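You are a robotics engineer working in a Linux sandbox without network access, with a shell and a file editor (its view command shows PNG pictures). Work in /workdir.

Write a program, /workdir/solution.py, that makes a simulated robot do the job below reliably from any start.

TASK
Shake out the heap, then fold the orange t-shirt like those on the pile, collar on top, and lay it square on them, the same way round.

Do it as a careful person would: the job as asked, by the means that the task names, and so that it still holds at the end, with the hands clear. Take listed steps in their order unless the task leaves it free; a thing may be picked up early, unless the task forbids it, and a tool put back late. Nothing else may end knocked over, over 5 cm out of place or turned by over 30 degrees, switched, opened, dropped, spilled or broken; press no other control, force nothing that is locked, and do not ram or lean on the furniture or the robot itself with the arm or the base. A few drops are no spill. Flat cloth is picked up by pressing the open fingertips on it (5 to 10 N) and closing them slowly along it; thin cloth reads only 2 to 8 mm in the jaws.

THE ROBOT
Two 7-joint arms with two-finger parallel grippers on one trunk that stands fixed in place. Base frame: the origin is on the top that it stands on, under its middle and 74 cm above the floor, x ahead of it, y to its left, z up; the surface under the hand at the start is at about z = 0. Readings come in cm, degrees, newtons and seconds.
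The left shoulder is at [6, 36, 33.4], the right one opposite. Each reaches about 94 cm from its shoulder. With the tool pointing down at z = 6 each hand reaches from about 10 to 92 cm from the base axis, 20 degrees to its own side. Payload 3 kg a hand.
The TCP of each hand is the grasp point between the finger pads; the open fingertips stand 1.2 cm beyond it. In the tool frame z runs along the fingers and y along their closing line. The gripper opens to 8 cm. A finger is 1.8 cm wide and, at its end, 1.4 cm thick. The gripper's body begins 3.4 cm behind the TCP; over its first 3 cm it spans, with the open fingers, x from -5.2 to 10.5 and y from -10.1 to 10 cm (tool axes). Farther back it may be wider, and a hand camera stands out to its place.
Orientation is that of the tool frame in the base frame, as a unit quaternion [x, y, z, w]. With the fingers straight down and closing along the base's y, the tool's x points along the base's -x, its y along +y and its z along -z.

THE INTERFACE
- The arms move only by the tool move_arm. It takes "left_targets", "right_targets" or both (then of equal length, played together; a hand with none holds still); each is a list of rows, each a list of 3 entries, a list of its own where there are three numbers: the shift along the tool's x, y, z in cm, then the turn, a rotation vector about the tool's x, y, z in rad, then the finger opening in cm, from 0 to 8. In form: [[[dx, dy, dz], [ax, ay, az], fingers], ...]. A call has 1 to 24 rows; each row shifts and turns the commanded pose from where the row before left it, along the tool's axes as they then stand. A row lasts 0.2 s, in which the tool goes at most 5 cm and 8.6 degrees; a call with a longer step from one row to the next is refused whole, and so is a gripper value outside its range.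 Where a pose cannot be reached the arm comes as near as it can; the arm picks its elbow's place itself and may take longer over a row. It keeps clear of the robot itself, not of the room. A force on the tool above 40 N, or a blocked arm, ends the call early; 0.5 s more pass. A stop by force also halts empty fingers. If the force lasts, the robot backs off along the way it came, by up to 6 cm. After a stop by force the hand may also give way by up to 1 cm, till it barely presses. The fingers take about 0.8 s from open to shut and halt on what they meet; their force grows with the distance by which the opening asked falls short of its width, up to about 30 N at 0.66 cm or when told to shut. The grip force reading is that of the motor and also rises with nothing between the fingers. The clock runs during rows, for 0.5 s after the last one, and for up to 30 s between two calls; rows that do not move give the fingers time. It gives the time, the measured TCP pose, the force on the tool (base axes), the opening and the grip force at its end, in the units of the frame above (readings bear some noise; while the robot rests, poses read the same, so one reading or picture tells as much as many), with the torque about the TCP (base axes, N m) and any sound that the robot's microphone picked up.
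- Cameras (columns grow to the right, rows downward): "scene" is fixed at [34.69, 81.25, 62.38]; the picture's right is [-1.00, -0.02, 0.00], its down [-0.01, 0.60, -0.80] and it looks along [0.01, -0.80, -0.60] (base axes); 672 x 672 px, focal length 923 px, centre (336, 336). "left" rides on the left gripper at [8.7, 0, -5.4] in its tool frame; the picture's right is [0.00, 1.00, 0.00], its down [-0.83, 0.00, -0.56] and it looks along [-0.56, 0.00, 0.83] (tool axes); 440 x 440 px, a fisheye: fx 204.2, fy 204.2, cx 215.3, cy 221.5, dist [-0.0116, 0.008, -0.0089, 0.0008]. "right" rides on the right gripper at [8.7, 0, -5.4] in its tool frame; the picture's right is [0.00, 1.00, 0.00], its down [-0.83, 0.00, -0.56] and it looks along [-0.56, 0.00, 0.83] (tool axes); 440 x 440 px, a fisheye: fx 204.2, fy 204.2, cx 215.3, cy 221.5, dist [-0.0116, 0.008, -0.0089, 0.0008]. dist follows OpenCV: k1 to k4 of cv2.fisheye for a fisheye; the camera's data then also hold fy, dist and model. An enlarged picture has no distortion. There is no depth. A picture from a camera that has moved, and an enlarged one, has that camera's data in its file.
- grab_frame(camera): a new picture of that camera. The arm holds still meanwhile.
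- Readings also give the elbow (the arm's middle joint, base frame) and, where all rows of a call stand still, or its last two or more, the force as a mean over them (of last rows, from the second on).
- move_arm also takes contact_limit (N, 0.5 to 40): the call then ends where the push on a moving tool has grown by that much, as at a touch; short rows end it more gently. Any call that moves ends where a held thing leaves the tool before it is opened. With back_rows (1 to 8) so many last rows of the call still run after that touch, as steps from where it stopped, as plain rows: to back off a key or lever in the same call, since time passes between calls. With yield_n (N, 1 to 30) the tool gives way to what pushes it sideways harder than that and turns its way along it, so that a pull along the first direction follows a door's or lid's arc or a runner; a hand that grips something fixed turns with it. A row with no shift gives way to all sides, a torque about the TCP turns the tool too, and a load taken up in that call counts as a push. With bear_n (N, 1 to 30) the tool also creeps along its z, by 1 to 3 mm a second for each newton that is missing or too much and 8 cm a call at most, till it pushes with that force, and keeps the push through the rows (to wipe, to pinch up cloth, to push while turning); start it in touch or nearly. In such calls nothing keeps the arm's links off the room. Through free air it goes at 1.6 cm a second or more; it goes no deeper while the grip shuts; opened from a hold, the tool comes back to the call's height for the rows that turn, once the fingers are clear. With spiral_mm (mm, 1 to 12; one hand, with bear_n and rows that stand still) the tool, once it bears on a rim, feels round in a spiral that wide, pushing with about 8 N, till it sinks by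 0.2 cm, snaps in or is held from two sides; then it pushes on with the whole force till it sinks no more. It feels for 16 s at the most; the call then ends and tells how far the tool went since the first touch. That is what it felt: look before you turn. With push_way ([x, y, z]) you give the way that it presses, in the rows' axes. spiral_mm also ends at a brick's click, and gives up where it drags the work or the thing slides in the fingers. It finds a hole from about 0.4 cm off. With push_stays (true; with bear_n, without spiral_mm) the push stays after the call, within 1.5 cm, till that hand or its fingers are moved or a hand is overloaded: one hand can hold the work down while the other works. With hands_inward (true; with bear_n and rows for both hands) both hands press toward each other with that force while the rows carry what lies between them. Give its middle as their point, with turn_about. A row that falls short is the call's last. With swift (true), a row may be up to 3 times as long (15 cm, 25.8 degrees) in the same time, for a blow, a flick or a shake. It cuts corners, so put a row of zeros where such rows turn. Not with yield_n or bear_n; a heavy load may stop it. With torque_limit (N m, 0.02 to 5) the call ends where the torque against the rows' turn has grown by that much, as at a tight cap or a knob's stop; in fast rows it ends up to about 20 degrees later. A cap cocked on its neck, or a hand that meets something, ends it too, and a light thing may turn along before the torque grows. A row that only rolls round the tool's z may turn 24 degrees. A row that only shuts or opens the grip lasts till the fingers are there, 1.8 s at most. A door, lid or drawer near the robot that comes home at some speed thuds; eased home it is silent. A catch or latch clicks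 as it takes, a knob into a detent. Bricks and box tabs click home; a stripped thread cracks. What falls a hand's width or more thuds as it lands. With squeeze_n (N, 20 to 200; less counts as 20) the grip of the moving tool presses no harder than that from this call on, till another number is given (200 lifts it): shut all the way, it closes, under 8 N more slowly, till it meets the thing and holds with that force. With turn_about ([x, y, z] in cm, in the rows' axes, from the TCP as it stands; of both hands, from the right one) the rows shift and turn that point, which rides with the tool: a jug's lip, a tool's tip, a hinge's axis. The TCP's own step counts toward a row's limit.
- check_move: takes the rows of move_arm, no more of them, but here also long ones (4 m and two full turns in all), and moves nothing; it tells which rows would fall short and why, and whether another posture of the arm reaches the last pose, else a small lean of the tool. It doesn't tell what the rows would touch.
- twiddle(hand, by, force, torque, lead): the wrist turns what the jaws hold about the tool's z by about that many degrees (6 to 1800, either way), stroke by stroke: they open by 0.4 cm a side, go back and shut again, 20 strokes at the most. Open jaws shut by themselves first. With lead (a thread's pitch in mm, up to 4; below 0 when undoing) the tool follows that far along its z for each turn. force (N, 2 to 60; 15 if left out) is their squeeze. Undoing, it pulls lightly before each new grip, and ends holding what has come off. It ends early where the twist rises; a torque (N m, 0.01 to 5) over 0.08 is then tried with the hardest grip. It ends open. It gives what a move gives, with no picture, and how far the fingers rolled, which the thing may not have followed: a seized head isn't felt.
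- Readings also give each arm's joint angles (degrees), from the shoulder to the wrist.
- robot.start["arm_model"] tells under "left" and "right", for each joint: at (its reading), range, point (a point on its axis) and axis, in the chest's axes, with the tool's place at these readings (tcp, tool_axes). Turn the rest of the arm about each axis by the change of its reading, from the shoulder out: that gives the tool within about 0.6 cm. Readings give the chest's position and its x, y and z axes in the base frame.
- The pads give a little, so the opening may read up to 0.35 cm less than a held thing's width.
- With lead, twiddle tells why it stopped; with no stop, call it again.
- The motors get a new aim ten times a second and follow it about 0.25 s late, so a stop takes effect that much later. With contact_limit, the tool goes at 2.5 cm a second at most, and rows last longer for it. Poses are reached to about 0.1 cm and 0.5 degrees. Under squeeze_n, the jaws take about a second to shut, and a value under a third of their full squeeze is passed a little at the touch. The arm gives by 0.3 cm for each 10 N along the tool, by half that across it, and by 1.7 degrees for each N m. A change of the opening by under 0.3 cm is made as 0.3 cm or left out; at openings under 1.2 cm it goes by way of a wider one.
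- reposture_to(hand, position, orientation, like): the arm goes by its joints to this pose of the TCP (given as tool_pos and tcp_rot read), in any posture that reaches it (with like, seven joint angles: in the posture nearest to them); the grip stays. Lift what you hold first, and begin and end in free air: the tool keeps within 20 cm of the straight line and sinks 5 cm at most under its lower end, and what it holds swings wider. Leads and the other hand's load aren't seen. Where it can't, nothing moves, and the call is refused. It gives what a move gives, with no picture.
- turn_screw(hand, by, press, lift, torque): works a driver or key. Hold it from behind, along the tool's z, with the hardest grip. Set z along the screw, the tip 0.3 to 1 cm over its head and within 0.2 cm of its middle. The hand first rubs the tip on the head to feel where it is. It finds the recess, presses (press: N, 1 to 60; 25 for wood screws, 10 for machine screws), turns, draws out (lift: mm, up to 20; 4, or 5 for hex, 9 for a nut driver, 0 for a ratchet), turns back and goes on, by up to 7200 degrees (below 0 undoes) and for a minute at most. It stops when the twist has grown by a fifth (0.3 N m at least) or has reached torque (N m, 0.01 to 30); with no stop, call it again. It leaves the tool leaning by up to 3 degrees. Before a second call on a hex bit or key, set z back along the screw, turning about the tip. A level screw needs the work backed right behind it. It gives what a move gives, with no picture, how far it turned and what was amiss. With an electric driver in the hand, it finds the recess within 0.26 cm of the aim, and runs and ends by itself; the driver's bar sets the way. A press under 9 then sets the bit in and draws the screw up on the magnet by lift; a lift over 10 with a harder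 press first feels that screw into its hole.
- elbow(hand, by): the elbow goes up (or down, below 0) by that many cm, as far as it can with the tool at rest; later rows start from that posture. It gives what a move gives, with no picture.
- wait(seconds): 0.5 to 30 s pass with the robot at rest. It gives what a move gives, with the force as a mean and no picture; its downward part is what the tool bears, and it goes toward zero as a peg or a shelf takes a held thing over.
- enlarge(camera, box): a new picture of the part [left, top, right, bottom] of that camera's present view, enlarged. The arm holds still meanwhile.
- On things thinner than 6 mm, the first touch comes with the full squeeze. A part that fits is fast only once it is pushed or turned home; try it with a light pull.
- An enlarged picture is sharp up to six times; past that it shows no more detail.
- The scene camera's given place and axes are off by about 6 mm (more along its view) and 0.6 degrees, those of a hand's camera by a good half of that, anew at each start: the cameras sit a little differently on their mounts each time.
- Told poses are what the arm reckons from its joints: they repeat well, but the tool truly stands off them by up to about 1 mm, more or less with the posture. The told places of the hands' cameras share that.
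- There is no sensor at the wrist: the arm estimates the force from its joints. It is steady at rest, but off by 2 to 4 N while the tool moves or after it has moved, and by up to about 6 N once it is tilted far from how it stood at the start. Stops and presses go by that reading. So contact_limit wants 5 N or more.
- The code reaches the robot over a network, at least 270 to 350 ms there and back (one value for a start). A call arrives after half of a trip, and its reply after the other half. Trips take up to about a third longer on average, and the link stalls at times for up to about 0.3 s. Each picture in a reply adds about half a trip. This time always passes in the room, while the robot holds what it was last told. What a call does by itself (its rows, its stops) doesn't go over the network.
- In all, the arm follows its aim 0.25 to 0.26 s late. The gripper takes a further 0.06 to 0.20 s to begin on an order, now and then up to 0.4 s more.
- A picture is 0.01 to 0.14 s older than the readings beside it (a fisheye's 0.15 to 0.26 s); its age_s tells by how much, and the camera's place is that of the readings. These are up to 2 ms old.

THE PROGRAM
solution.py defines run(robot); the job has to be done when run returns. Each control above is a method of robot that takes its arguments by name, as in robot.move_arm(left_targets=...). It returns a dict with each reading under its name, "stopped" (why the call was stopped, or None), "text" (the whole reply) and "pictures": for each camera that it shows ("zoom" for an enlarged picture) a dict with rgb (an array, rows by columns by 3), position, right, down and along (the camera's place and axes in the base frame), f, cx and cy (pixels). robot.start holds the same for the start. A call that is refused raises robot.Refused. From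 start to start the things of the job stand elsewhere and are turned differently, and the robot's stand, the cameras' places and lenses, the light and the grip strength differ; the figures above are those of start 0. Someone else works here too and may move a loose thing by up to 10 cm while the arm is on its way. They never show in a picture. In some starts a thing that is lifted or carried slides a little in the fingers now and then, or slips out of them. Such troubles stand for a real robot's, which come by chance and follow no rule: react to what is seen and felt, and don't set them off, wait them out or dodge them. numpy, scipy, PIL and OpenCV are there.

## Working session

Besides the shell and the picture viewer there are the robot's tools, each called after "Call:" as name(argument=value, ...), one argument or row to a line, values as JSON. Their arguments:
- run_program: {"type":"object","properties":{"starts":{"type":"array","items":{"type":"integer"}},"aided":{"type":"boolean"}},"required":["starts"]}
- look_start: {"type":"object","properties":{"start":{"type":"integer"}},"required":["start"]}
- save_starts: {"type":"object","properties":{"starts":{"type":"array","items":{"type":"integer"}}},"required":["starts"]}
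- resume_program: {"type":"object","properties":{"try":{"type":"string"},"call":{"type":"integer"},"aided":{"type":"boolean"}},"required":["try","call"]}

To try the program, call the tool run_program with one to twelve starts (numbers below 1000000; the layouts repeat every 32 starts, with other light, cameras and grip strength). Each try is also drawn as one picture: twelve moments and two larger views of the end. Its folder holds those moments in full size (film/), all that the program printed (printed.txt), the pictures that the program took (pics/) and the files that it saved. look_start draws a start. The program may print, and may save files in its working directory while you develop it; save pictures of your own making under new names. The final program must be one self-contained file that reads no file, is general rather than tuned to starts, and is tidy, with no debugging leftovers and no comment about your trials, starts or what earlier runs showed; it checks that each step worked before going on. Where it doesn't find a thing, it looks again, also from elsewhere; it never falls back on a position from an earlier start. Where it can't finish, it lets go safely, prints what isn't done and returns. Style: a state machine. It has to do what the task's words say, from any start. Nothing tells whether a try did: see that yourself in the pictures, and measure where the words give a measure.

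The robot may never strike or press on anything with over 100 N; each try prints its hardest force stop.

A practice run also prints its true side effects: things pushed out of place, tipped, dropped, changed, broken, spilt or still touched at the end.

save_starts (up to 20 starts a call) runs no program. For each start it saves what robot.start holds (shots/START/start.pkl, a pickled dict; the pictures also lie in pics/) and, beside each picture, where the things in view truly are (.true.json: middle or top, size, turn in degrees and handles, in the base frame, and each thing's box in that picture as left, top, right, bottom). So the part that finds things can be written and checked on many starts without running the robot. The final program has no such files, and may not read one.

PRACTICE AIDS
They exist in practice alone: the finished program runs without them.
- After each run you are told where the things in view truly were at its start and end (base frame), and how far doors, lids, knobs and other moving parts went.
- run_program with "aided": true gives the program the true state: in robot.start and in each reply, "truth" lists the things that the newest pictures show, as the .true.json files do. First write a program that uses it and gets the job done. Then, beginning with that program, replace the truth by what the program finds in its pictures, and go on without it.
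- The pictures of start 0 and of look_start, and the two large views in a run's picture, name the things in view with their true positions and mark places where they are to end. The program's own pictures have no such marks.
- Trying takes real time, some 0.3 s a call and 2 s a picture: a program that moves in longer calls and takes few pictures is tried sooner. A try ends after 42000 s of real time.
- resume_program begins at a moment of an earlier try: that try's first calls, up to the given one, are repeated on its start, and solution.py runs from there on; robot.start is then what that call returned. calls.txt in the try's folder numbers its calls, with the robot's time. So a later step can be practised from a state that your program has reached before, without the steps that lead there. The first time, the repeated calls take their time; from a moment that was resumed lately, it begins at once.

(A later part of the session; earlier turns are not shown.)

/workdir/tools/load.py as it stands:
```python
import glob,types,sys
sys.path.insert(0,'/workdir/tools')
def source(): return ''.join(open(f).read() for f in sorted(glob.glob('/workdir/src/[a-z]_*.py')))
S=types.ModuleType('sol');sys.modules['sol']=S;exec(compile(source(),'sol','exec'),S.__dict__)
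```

View /workdir/runs/035_start609/film.png

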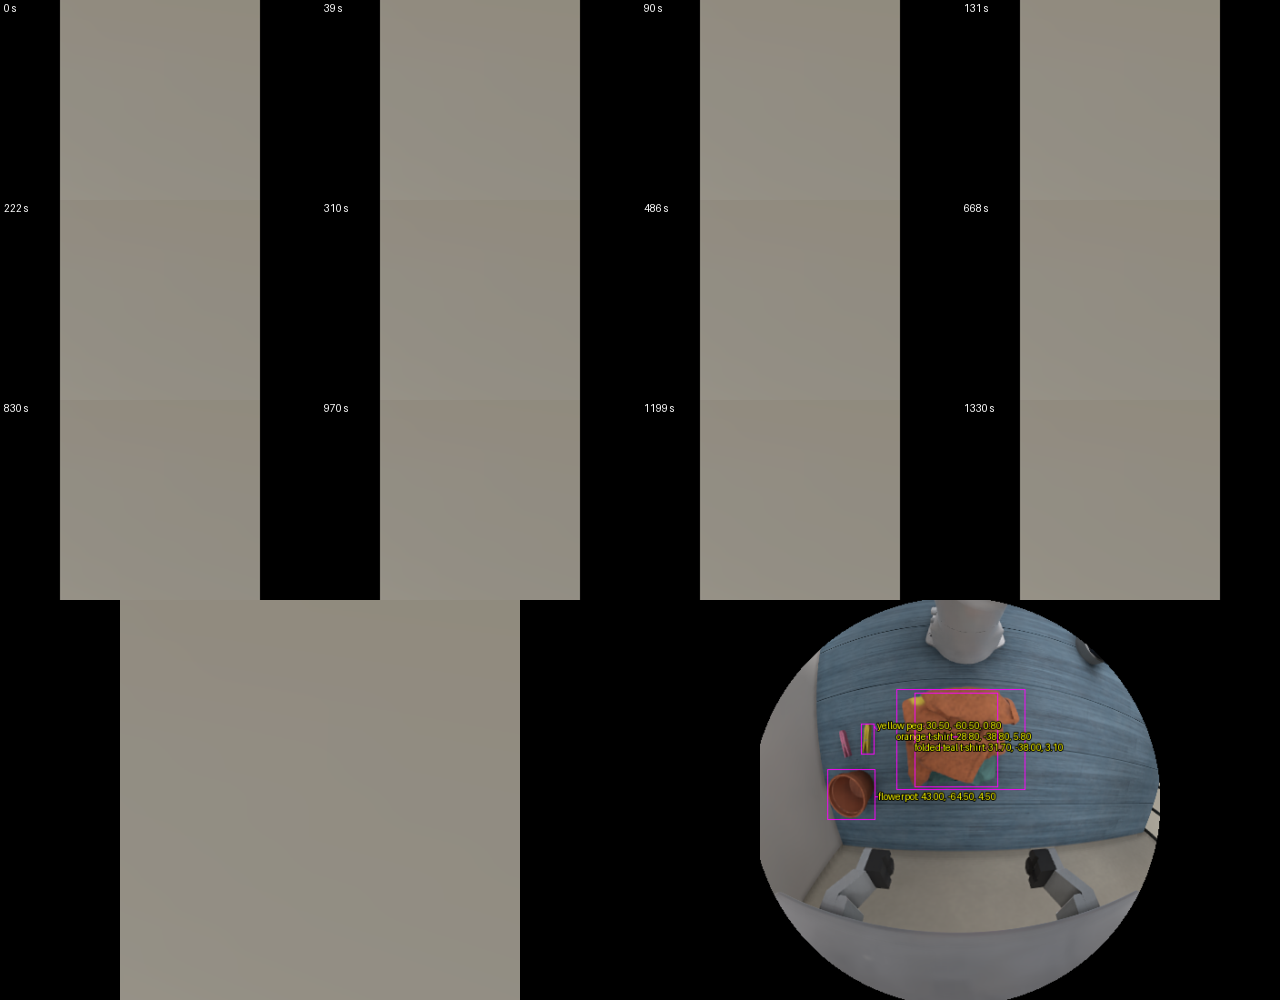

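View /workdir/runs/035_start615/film.png

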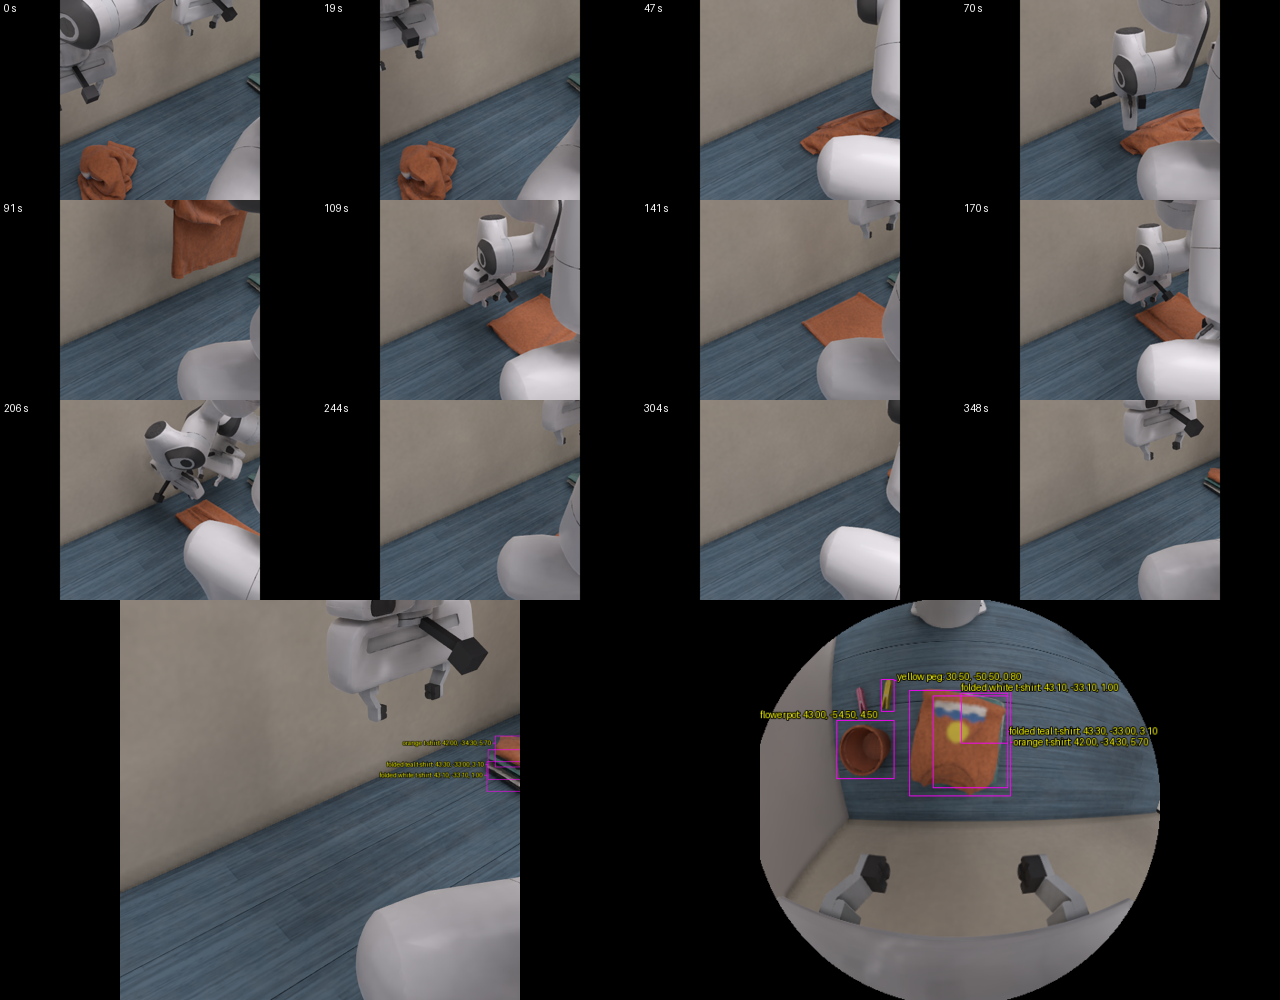

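```bash
cd /workdir && for s in 592 593 594 595 596 597 609 615 616 617 618 622; do echo "== $s"; cat runs/035_start$s/printed.txt; tail -1 runs/035_start$s/calls.txt | cut -c1-80; cmp runs/035_start$s/solution.py solution.py; done; cat tools/fin2.py
```

```text
== 592
The shirt lies folded on the pile.
280 689.8 s enlarge
== 593
The shirt lies folded on the pile.
125 291.0 s enlarge
== 594
The shirt lies folded on the pile.
138 320.6 s enlarge
== 595
The shirt lies folded on the pile.
144 353.8 s enlarge
== 596
The shirt lies folded on the pile.
127 277.5 s enlarge
== 597
The shirt lies folded on the pile.
130 289.0 s enlarge
== 609
hang: a hand did not get to its place
spread_out: stopped in row 3 (left hand): the force on the tool passed its limit at 49 N (the readings are from after the stop); the commanded pose is now the measured one
fold_side: a pinch caught too little cloth
fold_side: a pinch caught too little cloth
Not done: the shirt does not lie neat and square on the pile.
544 1329.2 s enlarge
== 615
The shirt lies folded on the pile.
147 347.5 s enlarge
== 616
The shirt lies folded on the pile.
147 332.1 s enlarge
== 617
The shirt lies folded on the pile.
140 327.4 s enlarge
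== 618
The shirt lies folded on the pile.
160 362.1 s enlarge
== 622
The shirt lies folded on the pile.
121 287.3 s enlarge
# fin2.py RUN [starts] s= per= : last picture of final-build tries, from above, against the pile's true outline; edge measures
import sys,glob,json,numpy as np,cv2
sys.path.insert(0,'/workdir/tools')
from geo import project
from load import S
np.set_printoptions(precision=1,suppress=True,linewidth=200,sign=' ',floatmode='fixed')
opt=dict(a.split('=') for a in sys.argv[1:] if '=' in a); s=float(opt.get('s',12)); per=int(opt.get('per',4)); z=float(opt.get('z',5.4))
args=[a for a in sys.argv[1:] if '=' not in a]
PILES={int(l.split()[0]):[float(x) for x in l.split()[1:]] for l in open('/workdir/tools/piles.txt')}
def load(f):
    p={k:(np.array(v) if isinstance(v,list) and k!='dist' else v) for k,v in json.load(open(f[:-3]+'json')).items()}
    p['rgb']=cv2.imread(f)[...,::-1].copy(); return p
ims=[]
PILES_AT={615:[43.3,-33.0,-95]}
for d in sorted(glob.glob(f'/workdir/runs/{args[0]}_start*'),key=lambda d:int(d.split('start')[1])):
    st=int(d.split('start')[1])
    if args[1:] and str(st) not in args[1:]: continue
    p=load(sorted(glob.glob(d+'/pics/*.png'))[-1]); x,y,yaw=PILES_AT.get(st) or PILES[st%32]
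    c=np.array([x,y]); f=S.heading(yaw+90); l=S.left_of(f)
    u=16-np.arange(int(32*s))/s; v=15-np.arange(int(30*s))/s; U,V=np.meshgrid(u,v,indexing='ij')
    X=c+U[...,None]*f+V[...,None]*l
    uu,vv=project(p,np.dstack([X,np.full_like(U,z)])); im=cv2.remap(p['rgb'],uu.astype('f4'),vv.astype('f4'),cv2.INTER_LINEAR)
    col=S.PlanView(load(d+'/pics/000_right.png'),0,(22,48,-10,50)).table_colour
    view=S.PlanView(p,z,(x-20,x+20,y-18,y+18),col)
    sh=min(view.blobs(view.orange(),220),key=lambda q:np.linalg.norm(q.centre-c)); sh=S.with_print(sh)
    o=(sh.outline-c)@np.stack([f,l],1); box=S.box_around(sh,f)
    ext=np.array([o[:,0].max()-11.45,-o[:,0].min()-11.45,o[:,1].max()-9.45,-o[:,1].min()-9.45])
    sun=S.find_sun(sh); k=S.find_collar(sh,-box.forward)
    print(st,'beyond pile box (collar,fold,left,right)',ext,'LxW %.1f %.1f'%(np.ptp(o[:,0]),np.ptp(o[:,1])),'box %.1f %.1f'%(box.length,box.width),'off',(box.centre-c)@np.stack([f,l],1),'turn %.1f'%S.wrapped(S.bearing(box.forward)-S.bearing(f)),'out %.1f'%box.excess(sh.outline),'collar',k is not None and round(box.local(k)[1],1))
    px=lambda a,b:(int((15-b)*s),int((16-a)*s))
    for g,cc in((0,(255,255,255)),(2.5,(140,140,140)),(-2.5,(140,140,140))):
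        cv2.rectangle(im,px(11.45+g,9.45+g),px(-11.45-g,-9.45-g),cc,1)
    cv2.putText(im,str(st),(3,16),0,.6,(255,255,0),2); ims.append(im)
while len(ims)>per and len(ims)%per: ims.append(0*ims[0])
out=np.vstack([np.hstack(ims[i:i+per]) for i in range(0,len(ims),per)])
cv2.imwrite('/workdir/viz/a.png',out[...,::-1])
```

```bash
cd /workdir && python3 tools/fin2.py 035 && cp viz/a.png viz/end035.png && python3 tools/seq2.py 035_start609 s=3 per=10 h=28 && cp viz/a.png viz/seq609.png; grep -n "^7 \|^1 " tools/piles.txt; ls runs/035_start615/pics | head -30
```

```text
592 beyond pile box (collar,fold,left,right) [-1.0 -1.3 -0.9  0.1] LxW 20.6 18.1 box 20.4 16.1 off [ 0.2 -0.2] turn 4.5 out 0.7 collar False
593 beyond pile box (collar,fold,left,right) [-0.2 -0.9 -1.4 -0.1] LxW 21.9 17.4 box 21.6 16.4 off [ 0.4 -0.6] turn 1.4 out 0.6 collar 0.5
594 beyond pile box (collar,fold,left,right) [ 0.4 -0.7  0.9  0.1] LxW 22.6 20.0 box 21.7 18.0 off [ 0.5  0.3] turn 5.7 out 1.0 collar False
595 beyond pile box (collar,fold,left,right) [ 0.1 -1.3 -0.2 -0.2] LxW 21.7 18.4 box 21.3 17.5 off [ 0.7 -0.2] turn 2.6 out 0.5 collar False
596 beyond pile box (collar,fold,left,right) [-1.2  0.9 -0.7 -0.1] LxW 22.6 18.1 box 22.5 16.9 off [-0.9 -0.5] turn -1.3 out 0.6 collar 1.5
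597 beyond pile box (collar,fold,left,right) [-0.7 -1.0 -0.8  0.2] LxW 21.2 18.2 box 20.9 16.9 off [ 0.3 -0.4] turn 1.3 out 0.9 collar False
609 beyond pile box (collar,fold,left,right) [-1.0  0.2  3.5  2.0] LxW 22.1 24.4 box 23.8 18.9 off [ 0.1 -1.0] turn -13.4 out 2.8 collar False
615 beyond pile box (collar,fold,left,right) [-0.2 -0.1 -1.2  1.4] LxW 22.6 19.1 box 21.7 17.9 off [ 0.2 -1.2] turn -3.0 out 0.4 collar -0.6
616 beyond pile box (collar,fold,left,right) [-0.3  0.2  0.2 -1.4] LxW 22.8 17.7 box 22.2 17.0 off [-0.2  0.9] turn -3.0 out 0.5 collar -0.5
617 beyond pile box (collar,fold,left,right) [ 0.6 -2.0  0.0 -1.3] LxW 21.4 17.6 box 21.4 16.1 off [ 1.4  0.4] turn -1.9 out 1.2 collar 0.6
618 beyond pile box (collar,fold,left,right) [ 0.5 -1.5 -0.5 -0.3] LxW 21.9 18.1 box 21.4 16.3 off [ 1.0  0.3] turn 4.1 out 0.7 collar 0.9
622 beyond pile box (collar,fold,left,right) [-0.5 -0.4  0.8 -0.6] LxW 22.1 19.2 box 21.8 17.0 off [-0.1  1.2] turn 4.9 out 0.8 collar -0.2
(668, 1670, 3)
21:1 31.7 -38.0 -92
27:7 42.3 -34.1 -104
000_left.json
000_left.png
000_right.json
000_right.png
000_scene.json
000_scene.png
007_left.json
007_left.png
008_right.json
008_right.png
010_right.json
010_right.png
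014_left.json
014_left.png
015_zoom.json
015_zoom.png
036_left.json
036_left.png
037_zoom.json
037_zoom.png
060_left.json
060_left.png
061_zoom.json
061_zoom.png
082_left.json
082_left.png
083_zoom.json
083_zoom.png
100_left.json
100_left.png
```

View /workdir/viz/end035.png

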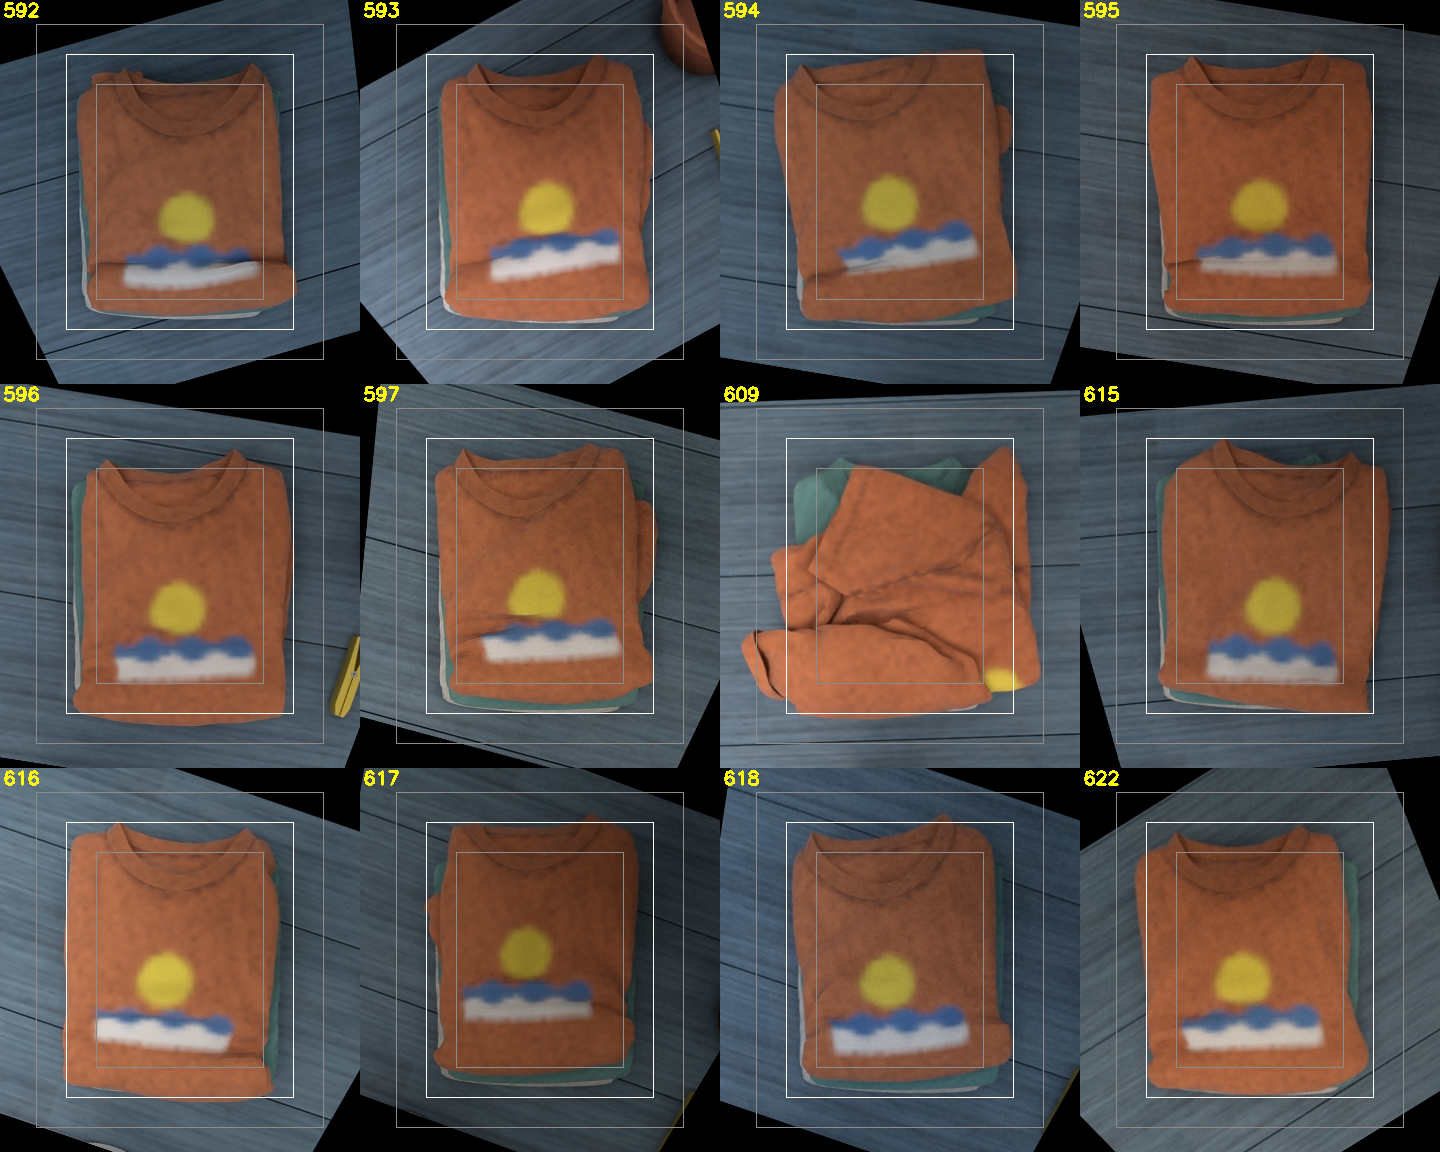

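View /workdir/viz/seq609.png

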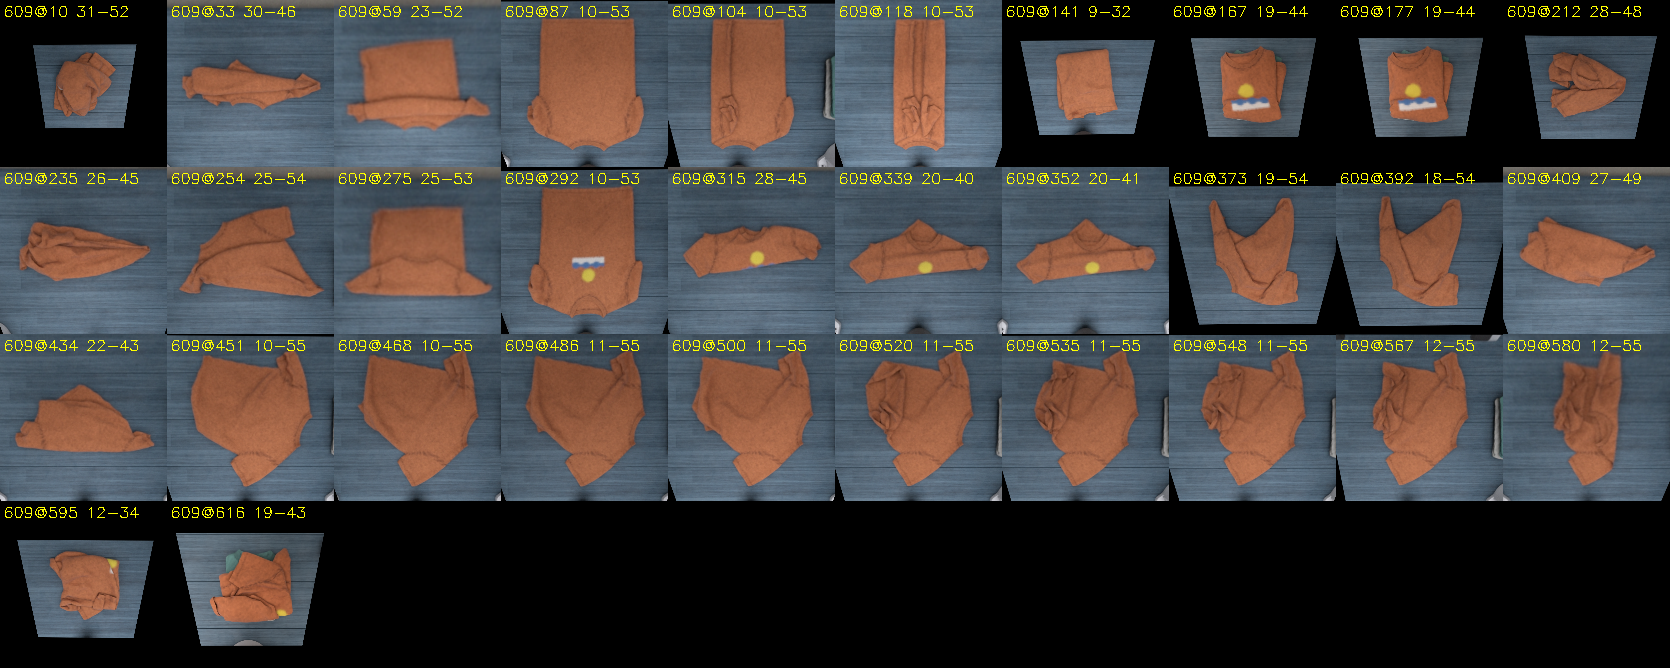

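```bash
cd /workdir && sed -n 1040,1500p solution.py
```

```text
        efforts += [sum(abs(aim.yaw) for aim in plan[0].values()) / 200 for plan in plans]
        efforts += drawbacks or 0
        bearable = efforts.min() + 10 + 20 * min(self.troubles, 4)
        good = [index for index in np.argsort(efforts) if efforts[index] < bearable]
        return plans[good[self.troubles % len(good)]]

    def take(self, plan, least=0.0, force=7.0):
        """Pinches the cloth at a plan's first step, makes sure that every hand has some, and lifts it off.

        At the first go, it has to be at least that thick.
        """
        for _ in range(3):
            for hand in plan[0]:
                if self.arms.twist(hand) > 60:
                    # There the upper arm stands upright, and can roll back without a swing of the elbow.
                    self.go_look(hand, (32, -7 * SIDE[hand]))
            self.travel(self.with_idle_hand(plan)[0])
            if max(map(self.arms.twist, plan[0])) <= 60:
                break
        if min(self.arms.pinch(plan[0], force).values()) < max(0.08, least * (not self.troubles)):
            raise Trouble("a pinch caught too little cloth")
        self.trail = [{h: self.arms.aims[h].to(self.arms.place(h) + [0, 0, 1.2]) for h in plan[0]}]
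        with suppress(Trouble):
            self.arms.move(self.trail, keep_lean=True)

    def carry(self, steps, slack=1.5, **options):
        """Moves with the cloth held, to within slack of the last step, and makes sure that it is still held."""
        hands = list(self.trail[0])
        self.trail += [{h: step[h] for h in hands} for step in steps]
        for tries_left in (2, 1, 0):
            try:
                self.arms.move(steps, **options)
                break
            except Trouble as trouble:
                misses = [max(np.linalg.norm(self.arms.place(h) - step[h].place) for h in hands) for step in steps]
                if misses[-1] < slack:
                    break
                if not (tries_left and isinstance(trouble, FellShort)):
                    raise
                steps = steps[np.argmin(misses) + (min(misses) < 6):] or steps[-1:]
        if any(self.arms.gap(hand) < 0.05 for hand in hands):
            raise Trouble("the cloth slipped out of the fingers")

    def let_go(self, hands, opening=3.0, stroke=(0, 0)):
        """Opens the hands, strokes the cloth that they held flat, draws the fingers out, and lifts them."""
        arms, self.trail = self.arms, []
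        ways_out = {}
        for hand in hands:
            # Back along the fingers, but no nearer to the other hand.
            back, inward = -arms.axes(hand)[:, 2], at(unit((arms.place(OTHER[hand]) - arms.place(hand))[:2]), 0)
            ways_out[hand] = back - max(back @ inward, 0) * inward
        with suppress(Trouble):
            arms.move([{**{h: arms.aims[h].to(arms.place(h) + out * ways_out[h] + share * at(stroke, 0), gap=opening)
                           for h in hands}, "rows": rows}
                       for out, share, rows in ((0.2, 0, 3), (0.7, 0.2, 1), (0.7, 1, 2), (4.5, 1, 1))], keep_lean=True)
        if any(arms.gap(hand) < opening / 2 for hand in hands):
            arms.move([{h: arms.aims[h].to(arms.place(h), gap=opening) for h in hands}], keep_lean=True)
        with suppress(Trouble):
            arms.move([{h: arms.aims[h].to(arms.place(h) + [0, 0, 6], lean=tuple(arms.lean(h))) for h in hands}])

    def shake(self):
        held = {hand: self.arms.aims[hand] for hand in self.trail[0]}
        jerks = [{h: aim.to(aim.place - [0, 0, dip]) for h, aim in held.items()} for dip in (9, 9, 0, 0) * 2]
        self.arms.move(jerks, speed=12.0, keep_lean=True, swift=True)

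    def is_late(self):
        return self.arms.readings["time_s"] > TIME_FOR_FRESH_STARTS

    def start_afresh(self, handle):
        """Has the shirt hung up again by the corner near this place."""
        self.handle = handle
        self.left_to_do = "the shirt is not folded or laid on the pile"
        return "hang"

    # ------------------------------------------------------------ states: shaking out

    def survey(self):
        """Finds the walls, the table's edge and the pile."""
        self.arms.move([{h: aim.to(at(aim.place, 38)) for h, aim in self.arms.aims.items()}], keep_lean=True)
        x, y, _ = self.start_picture["position"]
        self.room.wall = table_end(self.view("right", self.start_picture, 0, (x - 5, 110, y - 15, y + 15)),
                                   0, 1) or self.room.wall
        self.go_look("right", (32, -30))
        left, right = (self.arms.picture(hand) for hand in HANDS)
        self.room.wall = table_end(self.view("right", right, 0, (25, 110, -22, 8)), 0, 1) or self.room.wall
        self.room.left = table_end(self.view("left", left, 0, (16, 45, 20, 100)), 1, 1) or self.room.left
        self.room.right = -100.0
        beyond_pile = self.find_pile().corners()[:, 1].min() - 3
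        self.room.right = table_end(self.view("right", right, 0, (14, 45, -100, beyond_pile)), 1, -1) or -60.0
        shapes = self.orange_things("left", left, 3.0)
        if shapes:
            self.shirt_near = shapes[0].centre
        return "inspect"

    def inspect(self):
        """Looks how the shirt lies, and chooses what brings it nearer to lying open."""
        shirt = self.find_shirt()
        if not self.history:
            return "hang"
        just_hung = self.history[-1] == "hang"
        self.hem = find_hem(shirt)
        if self.hem and not just_hung and self.troubles <= 3:
            return "spread_out"
        self.ends = far_ends(shirt) if just_hung else next_ends(shirt)
        # It is drawn out to its full length only if it hung by a cuff or by a corner of the hem.
        long_enough = np.linalg.norm(self.ends[0] - self.ends[1]) > (40 if just_hung else 28)
        if long_enough and self.history.count("shake_open") < 4 and self.troubles <= 7:
            return "shake_open"
        return self.start_afresh(far_ends(shirt)[0])

    def hang(self):
        """Lifts the shirt by one corner, shakes it, and draws it out along the table."""
        x, end = min(38.0, self.room.wall - 19), max(-18.0, self.pile_edge(20, 48) + 7)
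        corners = flaps(self.shirt)
        if self.handle is not None:
            corners.sort(key=lambda flap: np.linalg.norm(flap[0] - self.handle))
        plans, drawbacks = [], []
        for rank, (corner, along, inward) in enumerate(corners[:3]):
            grip = corner + 2.3 * along + 1.3 * inward
            height = PRESS_HEIGHT + 1.0 * bool(self.history) + PILE_HEIGHT * self.room.pile.covers(grip)
            above = np.maximum(grip + 8 * unit(self.shirt.centre - corner), [32, -100])
            turn = wrapped(90 - bearing(self.shirt.centre - corner))
            for hand, share in product(HANDS, (1, 0)):
                for yaws in turns_of({hand: closing_along(along)}):
                    first, last = yaws[hand], yaws[hand] + share * turn
                    plans.append([{hand: Aim(at(grip, height), first, 3.0, tuple(-15 * inward), exact=True)},
                                  {hand: Aim(at(grip, 22), first, 0.0)}, {hand: Aim(at(above, 55), last, 0.0)},
                                  {hand: Aim(vec(x, end + 36, 57), last, 0.0)}, {hand: Aim(vec(x, end, 3), last, 0.0)}])
                    drawbacks.append((30 if self.handle is None else 150) * rank + 6 * (1 - share))
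        plan = self.easiest(plans, drawbacks)
        hanging, drawn_out = plan[-2:]
        self.take(plan)
        self.history, self.handle = [], None
        self.carry(plan[1:-1], mind_elbows=True)
        self.shake()
        self.carry([{h: aim.to(aim.place + [0, 2, -12]) for h, aim in hanging.items()},
                    {h: aim.to(aim.place + [0, 2, 6]) for h, aim in drawn_out.items()}, drawn_out])
        self.let_go(drawn_out)
        self.shirt_near = vec(x, end + 22)
        return "inspect"

    def shake_open(self):
        """Holds the shirt up by two ends, shakes it open, and lays it down with its lower end to the wall."""
        ends = dict(zip(HANDS, self.ends))
        inward = {h: self.shirt.inward(ends[h]) for h in HANDS}
        grips = {h: self.off_the_pile(ends[h] + 2.4 * inward[h], inward[h]) for h in HANDS}
        # Close to the wall, there is room only for the gripper's narrow side.
        closing = {h: bearing(inward[h]) if grips[h][0] < self.room.wall - 9.5 else 0.0 for h in HANDS}
        span = min(np.linalg.norm(grips["left"] - grips["right"]) + 0.5, SLEEVE_SPAN - 3)
        turns = {h: wrapped(-SIDE[h] * 90 - bearing(inward[h])) for h in HANDS}
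        y = max(0.0, self.pile_edge() + 22)
        far = min(54.0, self.room.wall - 9)

        def plan_for(yaws, share, near):
            after = {h: yaws[h] + share * turns[h] for h in HANDS}
            lay = [(far - 5, 50), (far, 35), (near, max(near + 33 - far, 7)), (near, 7)]
            return ([{h: Aim(at(grips[h], PRESS_HEIGHT), yaws[h], 4.0, exact=True) for h in HANDS}]
                    + [pair(x, y, z, span, after) for x, z in lay])

        choices = list(product(turns_of(closing), (1, 0.4), (0, 3, 6)))
        plan = self.easiest([plan_for(yaws, share, max(far - 24, 22) + more) for yaws, share, more in choices],
                            [20 * (1 - share) + 3 * more for _, share, more in choices])
        self.take(plan)
        self.carry([{h: aim.to(at(aim.place, 20), gap=0.0) for h, aim in plan[0].items()}, plan[1]],
                   mind_elbows=True)
        self.shake()
        self.carry(plan[2:])
        self.let_go(HANDS)
        self.shirt_near = vec(far - 14, y)
        return "inspect"

    def spread_out(self):
        """Shakes the shirt by its sides at the hem, and spreads it back up with the collar toward the robot.

        The collar touches down near the robot, and is drawn along a little so that it lies flat.
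        """
        hem, outline, wall = self.hem, self.shirt.outline, self.room.wall
        outward = {h: SIDE[h] * leftward(left_of(hem.up)) for h in HANDS}
        # Near the wall the sides are taken higher up: the fingers need room, and so does the collar by the mast.
        farthest = hem.middle[0] + abs(hem.up[1]) * hem.width / 2
        margin = max(HEM_MARGIN, farthest + 4.5 - wall, SHIRT_LENGTH + 11.5 - wall)
        grips = {}
        for hand in HANDS:
            beside = hem.middle + margin * hem.up + (hem.width / 2 + 1) * outward[hand]
            grips[hand] = outline[np.argmin(np.linalg.norm(outline - beside, axis=1))] - EDGE_BITE * outward[hand]
        span = np.linalg.norm(grips["left"] - grips["right"]) - 2 * EDGE_DRIFT + 0.7
        turn = wrapped(90 - bearing(outward["left"]))
        hang = SHIRT_LENGTH - margin - 1.8
        far = min(np.clip(wall - HEM_ROOM - 3.5, 50.5, 60), wall - max(4.3, margin + 0.5))

        def plan_for(yaws, near):
            y = max(0.0, self.pile_edge() + 20, self.pile_edge(near + 8, near + 32) + 26.5)
            swing = [(max(29 - near, 12), 13), (3, 4), (0, 2), (5, -2.5), (13, -9)]
            lay = [(near + x, hang + z) for x, z in swing] + [(far, 3.0), (far, 2.6)]
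            return ([{h: Aim(at(grips[h], PRESS_HEIGHT), yaws[h], 3.5, exact=True, drift=-EDGE_DRIFT * outward[h])
                      for h in HANDS}] + [pair(x, y, z, span, {h: yaws[h] + turn for h in HANDS}) for x, z in lay])

        choices = list(product(turns_of(dict.fromkeys(HANDS, closing_along(outward["left"]))), (0, 1.5, 3, 5, 8)))
        plan = self.easiest([plan_for(yaws, max(7.0, far - hang - 7) + more) for yaws, more in choices],
                            [5 * more for _, more in choices])
        self.take(plan)
        self.carry([{h: aim.to(at(self.arms.place(h)[:2] + 6 * hem.up, 22), gap=0.0,
                               yaw=(aim.yaw + plan[1][h].yaw) / 2) for h, aim in plan[0].items()}, plan[1]],
                   mind_elbows=True)
        self.shake()
        self.carry([plan[2], {**plan[3], "rows": 3}, {**plan[3], "rows": 2}], slack=6.0, speed=3.5)
        self.carry(plan[4:], slack=6.0, speed=9.5, swift=True)
        self.let_go(HANDS)
        self.spread = Spread(np.mean([plan[-1][h].place[:2] for h in HANDS], 0) - [hang, 0], vec(1, 0))
        self.shirt_near = self.spread.place(SHIRT_LENGTH / 2, 0)
        self.left_to_do = "the shirt is not folded or laid on the pile"
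        return "inspect_sides"

    # ------------------------------------------------------------ states: folding

    def inspect_sides(self):
        """Looks at the shirt lying back up, and chooses whether to lay it anew or what to fold."""
        since_laid = list(takewhile(lambda step: step != "spread_out", self.history[::-1]))
        folds = {side: since_laid.count(f"fold_side {side}") for side in HANDS}
        shirt = self.find_shirt(0.6 + 0.15 * sum(map(bool, folds.values())))
        reach = {side: self.fold_line(SHIRT_LENGTH) if folds[side] else SHIRT_HALF_WIDTH - 0.5 for side in HANDS}
        self.spread = spread = fit_spread(shirt, self.spread, (reach["left"] - reach["right"]) / 2)
        self.shirt_near = spread.place(spread.length / 2, 0)
        if find_sun(shirt) is not None and not since_laid:
            return self.start_afresh(spread.place(CUFF_DOWN, CUFF_ASIDE))
        if spread.length < 30 or abs(bearing(spread.down)) > 20 or self.troubles > 6:
            return self.start_afresh(spread.place(CUFF_DOWN, -CUFF_ASIDE))
        crumpled = shirt.area < 0.8 * SHIRT_AREA
        if not since_laid and (crumpled or not spread.collar_shows or abs(bearing(spread.down)) > 9):
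            self.hem = find_hem(shirt) or Hem(spread.place(spread.length, 0), -spread.down, 2 * SHIRT_HALF_WIDTH)
            if self.history.count("spread_out") < 3 - crumpled:
                return "spread_out"
            if crumpled:
                return self.start_afresh(spread.place(CUFF_DOWN, -CUFF_ASIDE))
        if "draw_in" not in since_laid:
            self.strip_length = spread.length
            for self.side in HANDS:
                if self.overhangs(self.side) and folds[self.side] < 3:
                    return "fold_side"
        return "draw_in" if self.room_at_the_hem() < HEM_ROOM and since_laid.count("draw_in") < 3 else "fold_hem"

    def fold_side(self):
        """Folds what lies beyond one side's fold line onto the back, one hand at the hem and one at the cuff."""
        spread, way = self.spread, SIDE[self.side]

        def plan_for(points, yaws):
            grips, ends = {}, {}
            for hand, (down, aside) in points.items():
                # Part of the flap goes into the roll of the fold, which is looser where one hand works alone.
                line, alone = self.fold_line(down), len(points) == 1
                end = line - max((0.88 - 0.03 * way) * (aside - EDGE_BITE - EDGE_DRIFT - line) + 1.8 * alone, 2.6)
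                grips[hand] = Aim(at(spread.place(down, way * (aside - EDGE_BITE)), PRESS_HEIGHT), yaws[hand], 3.5,
                                  exact=True, drift=-EDGE_DRIFT * way * left_of(spread.down))
                ends[hand] = Aim(at(spread.place(down, way * end), 2.8 - 0.2 * way), yaws[hand], 0.0)
            return [grips] + arc(grips, ends, 2)

        # Where the hem lies close to the wall, the hands may take the side higher up.
        higher = [(6, CUFF_DOWN), (7, CUFF_DOWN), (7, 10), (8, 10)] if self.room_at_the_hem() < 5 else []
        parts = len(self.overhangs(self.side))
        plans, drawbacks = [], []
        for rank, (margin, cuff) in enumerate([(5, CUFF_DOWN)] + higher):
            points = self.overhangs(self.side, margin, cuff)
            for hands in [("left",), ("right",), *permutations(HANDS)][:2 * len(points)]:
                for yaws in turns_of(dict.fromkeys(hands, bearing(spread.down))):
                    plans.append(plan_for(dict(zip(hands, points)), yaws))
                    drawbacks.append(45 * (parts - len(hands)) + 2 * rank)
        plan = self.easiest(plans, drawbacks)
        self.take(plan)
        self.carry(arc(self.arms.aims, plan[-1], 8))
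        self.let_go(plan[0])
        return "inspect_sides"

    def draw_in(self):
        """Draws the strip's end away from the wall by its sides. That leaves a wave in it, and room behind the hem."""
        spread, shift = self.spread, HEM_ROOM + 2.2 - self.room_at_the_hem()

        def plan_for(skew, down, yaws):
            """The jaws close askew, since the two grippers have no room in line."""
            grips, ends = {}, {}
            for hand in HANDS:
                drift = -SIDE[hand] * left_of(heading(bearing(spread.down) + skew))
                edge = self.edge(hand, down, down - 1, down + 1)[1]
                place = spread.place(down - drift @ spread.down, SIDE[hand] * (edge - 0.9))
                grips[hand] = Aim(at(place, 2.7), yaws[hand], 5.0, (0, 15 * SIDE[hand]), True, drift)
                ends[hand] = grips[hand].to(at(place + drift - shift * spread.down, 3.2), gap=0.0)
            return [grips] + arc(grips, ends, 2)

        lowest = min(spread.length - 8, self.room.wall - 11 - spread.top[0])
        choices = [(skew, lowest - less, yaws) for skew, less in product((-42, 42, -28, 28), (0, 2))
                   for yaws in turns_of(dict.fromkeys(HANDS, bearing(spread.down) + skew))]
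        plan = self.easiest([plan_for(*choice) for choice in choices], [2 * (lowest - down) for _, down, _ in choices])
        self.take(plan, force=8.0)
        self.carry(arc(self.arms.aims, plan[-1], 6), speed=3.0)
        self.let_go(HANDS)
        return "inspect_sides"

    def fold_hem(self):
        """Takes the strip by its end, and folds its lower half up over the back."""
        spread, pile = self.spread, self.room.pile
        low, wave = spread.length - END_BITE, max(self.strip_length - spread.length, 0)
        edges = [self.edge(h, low, low - 1, low + 1)[1] for h in HANDS]
        span = np.clip(sum(edges) - 4.6, 11.5, 13)
        end = self.end_grips(spread.place(low, (edges[0] - edges[1]) / 2), spread.down, span, 2.7, 0)
        taken = np.mean([spread.local(grip.place[:2] + grip.drift)[0] for grip in end.values()]) + 0.88 * wave
        landing = pile.length + SHIRT_LENGTH / 2 + 4.2 - taken

        def plan_for(yaws):
            grips = {h: replace(grip, yaw=yaws[h]) for h, grip in end.items()}
            ends = {h: Aim(at(spread.place(landing, SIDE[h] * (span / 2 + 0.4)), 4.4), yaws[h], 0.0,
                           tuple(SPLAY * SIDE[h] * left_of(spread.down) + 15 * spread.down)) for h in HANDS}
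            return [grips] + arc(grips, ends, 2)

        plan = self.easiest([plan_for(yaws) for yaws in turns_of(dict.fromkeys(HANDS, closing_along(spread.down)))])
        self.take(plan, least=0.2, force=8.0)
        # The hands rise until a wave in the strip is taken up, and then follow the same arc as without one.
        taut = {h: aim.to(aim.place + at(wave * spread.down, 0)) for h, aim in self.arms.aims.items()}
        self.carry([step for step in arc(taut, plan[-1], 14) if step["left"].place[0] < self.arms.place("left")[0]],
                   speed=4.0)
        self.let_go(HANDS, 4.0, -4.5 * spread.down)
        self.shirt_near = spread.place(pile.length / 2, 0)
        self.left_to_do = "the shirt is folded but not laid on the pile"
        return "inspect_packet"

    # ------------------------------------------------------------ states: laying it on the pile

    def inspect_packet(self):
        """Measures the pile once more, and the folded shirt lying face down."""
        with suppress(Trouble):
            self.find_pile()
        pile, shirt = self.room.pile, self.find_shirt(1.3)
        self.packet = packet = box_around(shirt, -self.spread.down)
        if pile.covers(packet.centre):
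            return "check"
        if packet.length > 30 and self.history.count("fold_hem") < 3:
            return "inspect_sides"
        fits = abs(packet.length + FOLD_SHIFT - pile.length - PILE_RIM) < 3.5 and abs(packet.width - pile.width) < 4
        straight = packet.excess(shirt.outline) < 2.2 and -packet.forward @ self.spread.down > heading(10)[0]
        if fits and (straight or self.is_late()) and self.troubles <= 3:
            return "stack"
        return self.start_afresh(packet.place(-packet.length / 2, -packet.width / 2))

    def stack(self):
        """Lifts the folded shirt by its fold, and lays it on the pile collar first, which turns its front up.

        Where the hands reach that far, the collar touches down beyond its place, so that the front is drawn smooth.
        """
        packet, pile = self.packet, self.room.pile
        floor = PILE_HEIGHT * pile.covers(packet.centre)
        # What counts is the length from the collar to the fold. A hem that lies beyond the collar is drawn back.
        upper_half = self.spread.local(packet.place(-packet.length / 2, 0))[0]
        length = packet.length + (1.8 if floor else np.clip(upper_half - packet.length, -2.5, 1) + 0.5)
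        span, hang = np.clip(packet.width - 4.8, 12, 13.5), length - 1.4
        across = leftward(left_of(packet.forward))
        fold = self.end_grips(packet.centre, -packet.forward, span, floor + 2.8, 5 if floor else 10)
        turn = wrapped(bearing(pile.forward) - bearing(packet.forward), 180)

        def over_pile(ahead, z, yaws):
            return {h: Aim(at(pile.place(ahead, SIDE[h] * (span / 2 + 0.4)), PILE_HEIGHT + z), yaws[h] + turn, 0.0,
                           tuple(SPLAY * SIDE[h] * left_of(pile.forward))) for h in HANDS}

        def plans_for(yaws):
            grips = {h: replace(grip, yaw=yaws[h]) for h, grip in fold.items()}
            lift = [{h: aim.to(at(aim.place[:2] + aim.drift + back * packet.forward + 0.4 * SIDE[h] * across, z),
                               gap=0.0, lean=tuple(SPLAY * SIDE[h] * across)) for h, aim in grips.items()}
                    for back, z in ((1.5, floor + 10), (6.5, floor + 19), (3.5, PILE_HEIGHT + hang + 3.5))]
            short = next((short for short in np.arange(0, 6, 0.5)
                          if self.room.effort([over_pile(length / 2 + 3.5 - short, hang + 0.5, yaws)]) < 40), 6)
            far, near = length / 2 + 3.5 - short, 5.3 - length / 2 - np.clip(short - 2.2, 0, 1.0)
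            back = max(2.5 - short, 1.0)
            lay = [(far, hang + 3.2), (far, hang + 0.5), (far - back, hang - 1.7), (far - back - 7, hang - 8.7)]
            return [([grips] + lift + [over_pile(ahead, z, yaws) for ahead, z in
                                       lay + [(near + 2.8 + early, 5.6 + early), (near + early, 3.2 + early)]],
                     5 * early + 8 * short) for early in (0, 1.3, 2.6, 4)]

        choices = [choice for yaws in turns_of(dict.fromkeys(HANDS, closing_along(packet.forward)))
                   for choice in plans_for(yaws)]
        plan = self.easiest(*zip(*choices))
        self.take(plan, least=0.55, force=9.0)
        self.carry(plan[1:5], slack=3.0, speed=4.0, mind_elbows=True)
        # A hand that has to lean along the pile holds the cloth off its TCP, which would turn the shirt.
        axes = self.arms.plan(self.arms.track(plan[5:], 3.0), HANDS)
        shifts = {h: at(-CLOTH_BEYOND_TCP * (axes[h][-1][:2, 2] @ pile.forward) * pile.forward, 0) for h in HANDS}
        ending = [{h: aim.to(aim.place + shifts[h]) for h, aim in step.items()} for step in plan[-2:]]
        self.carry(plan[5:-2] + ending, slack=4.0, speed=3.0)
        self.shirt_near, self.last_look = pile.centre, "check"
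        self.let_go(HANDS, 3.5, -3 * pile.forward)
        return "check"

    def check(self):
        """Compares the laid shirt with the pile under it."""
        pile = self.room.pile
        shirt = with_print(self.find_shirt(PILE_HEIGHT + 1.0))
        self.packet = laid = box_around(shirt, pile.forward)
        sizes = vec(laid.length - pile.length, laid.width - pile.width) - PILE_RIM
        edges = np.abs(pile.local(laid.centre)) + np.abs(sizes) / 2
        showing = max((laid.excess(part.outline) for part in shirt.view.blobs(shirt.view.teal(), 10)), default=0.0)
        askew = abs(wrapped(bearing(laid.forward) - bearing(pile.forward) + PILE_SLANT))
        # The print lies at its place only if the front is smooth and the collar is neither bent down nor aside.
        sun = find_sun(shirt)
        smooth = sun is not None and np.abs(laid.local(sun) - [laid.length / 2 - SUN_DOWN, 0]).max() < 1.8
        collar = find_collar(shirt, -laid.forward)
        centred = collar is None or abs(laid.local(collar)[1]) < 2.3
        neat = smooth and centred and np.abs(sizes).max() < 2.2 and laid.excess(shirt.outline) < 1.5
        lays = self.history.count("stack")
        # What is only just good enough is laid a second time, if the hands can get at it.
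        most_off, most_askew = (2.0, 6.0) if lays < 2 and not self.troubles else (2.4, 9.0)
        if neat and max(*edges, showing) < most_off and askew < most_askew:
            self.left_to_do = None
            return "done"
        self.left_to_do = "the shirt does not lie neat and square on the pile"
        if neat and lays < 3 and self.troubles < 3:
            return "stack"
        if self.is_late():
            return "done"
        return self.start_afresh(laid.place(-laid.length / 2, laid.width / 2))

    # ------------------------------------------------------------ states: trouble

    def recover(self):
        """Takes whatever is still held back the way it came, lets go, and has the shirt looked at again."""
        trail, self.trail = self.trail, []
        if trail and any(self.arms.gap(hand) > 0.05 for hand in trail[0]):
            reached = np.argmin([sum(np.linalg.norm(aim.place - self.arms.place(h)) for h, aim in step.items())
                                 for step in trail])
            self.arms.move(trail[max(reached - 1, 0)::-1])
        busy = [hand for hand in HANDS if self.arms.gap(hand) < 2.5 or self.arms.place(hand)[2] < 10]
        if busy:
            with suppress(Trouble):
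                eased = {h: self.arms.aims[h].to(self.arms.place(h) + [0, 0, 1]) for h in busy}
                self.arms.move([eased], keep_lean=True)
            self.let_go(busy)
        return self.last_look

    def give_up(self):
        """Opens the hands where they are and lifts them clear."""
        for hand in HANDS:
            with suppress(Trouble):
                self.let_go([hand])
        return "done"

    def run(self, state="survey"):
        while state != "done":
            if state in self.LOOKING_STATES:
                self.last_look = state
                if self.troubles > 12 or (self.arms.readings["time_s"] > TIME_LIMIT and state != "check"):
                    state = "give_up"
            try:
                following = getattr(self, state)()
                if state not in self.LOOKING_STATES and state != "recover":
                    self.history.append(f"{state} {self.side}" if state == "fold_side" else state)
                    self.troubles = 0
            except Trouble as trouble:
                print(f"{state}: {trouble}")
                self.troubles += 1
                following = "recover" if self.troubles <= 14 else "give_up"
            state = following
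        print(f"Not done: {self.left_to_do}." if self.left_to_do else "The shirt lies folded on the pile.")


def run(robot):
    Job(robot).run()
```

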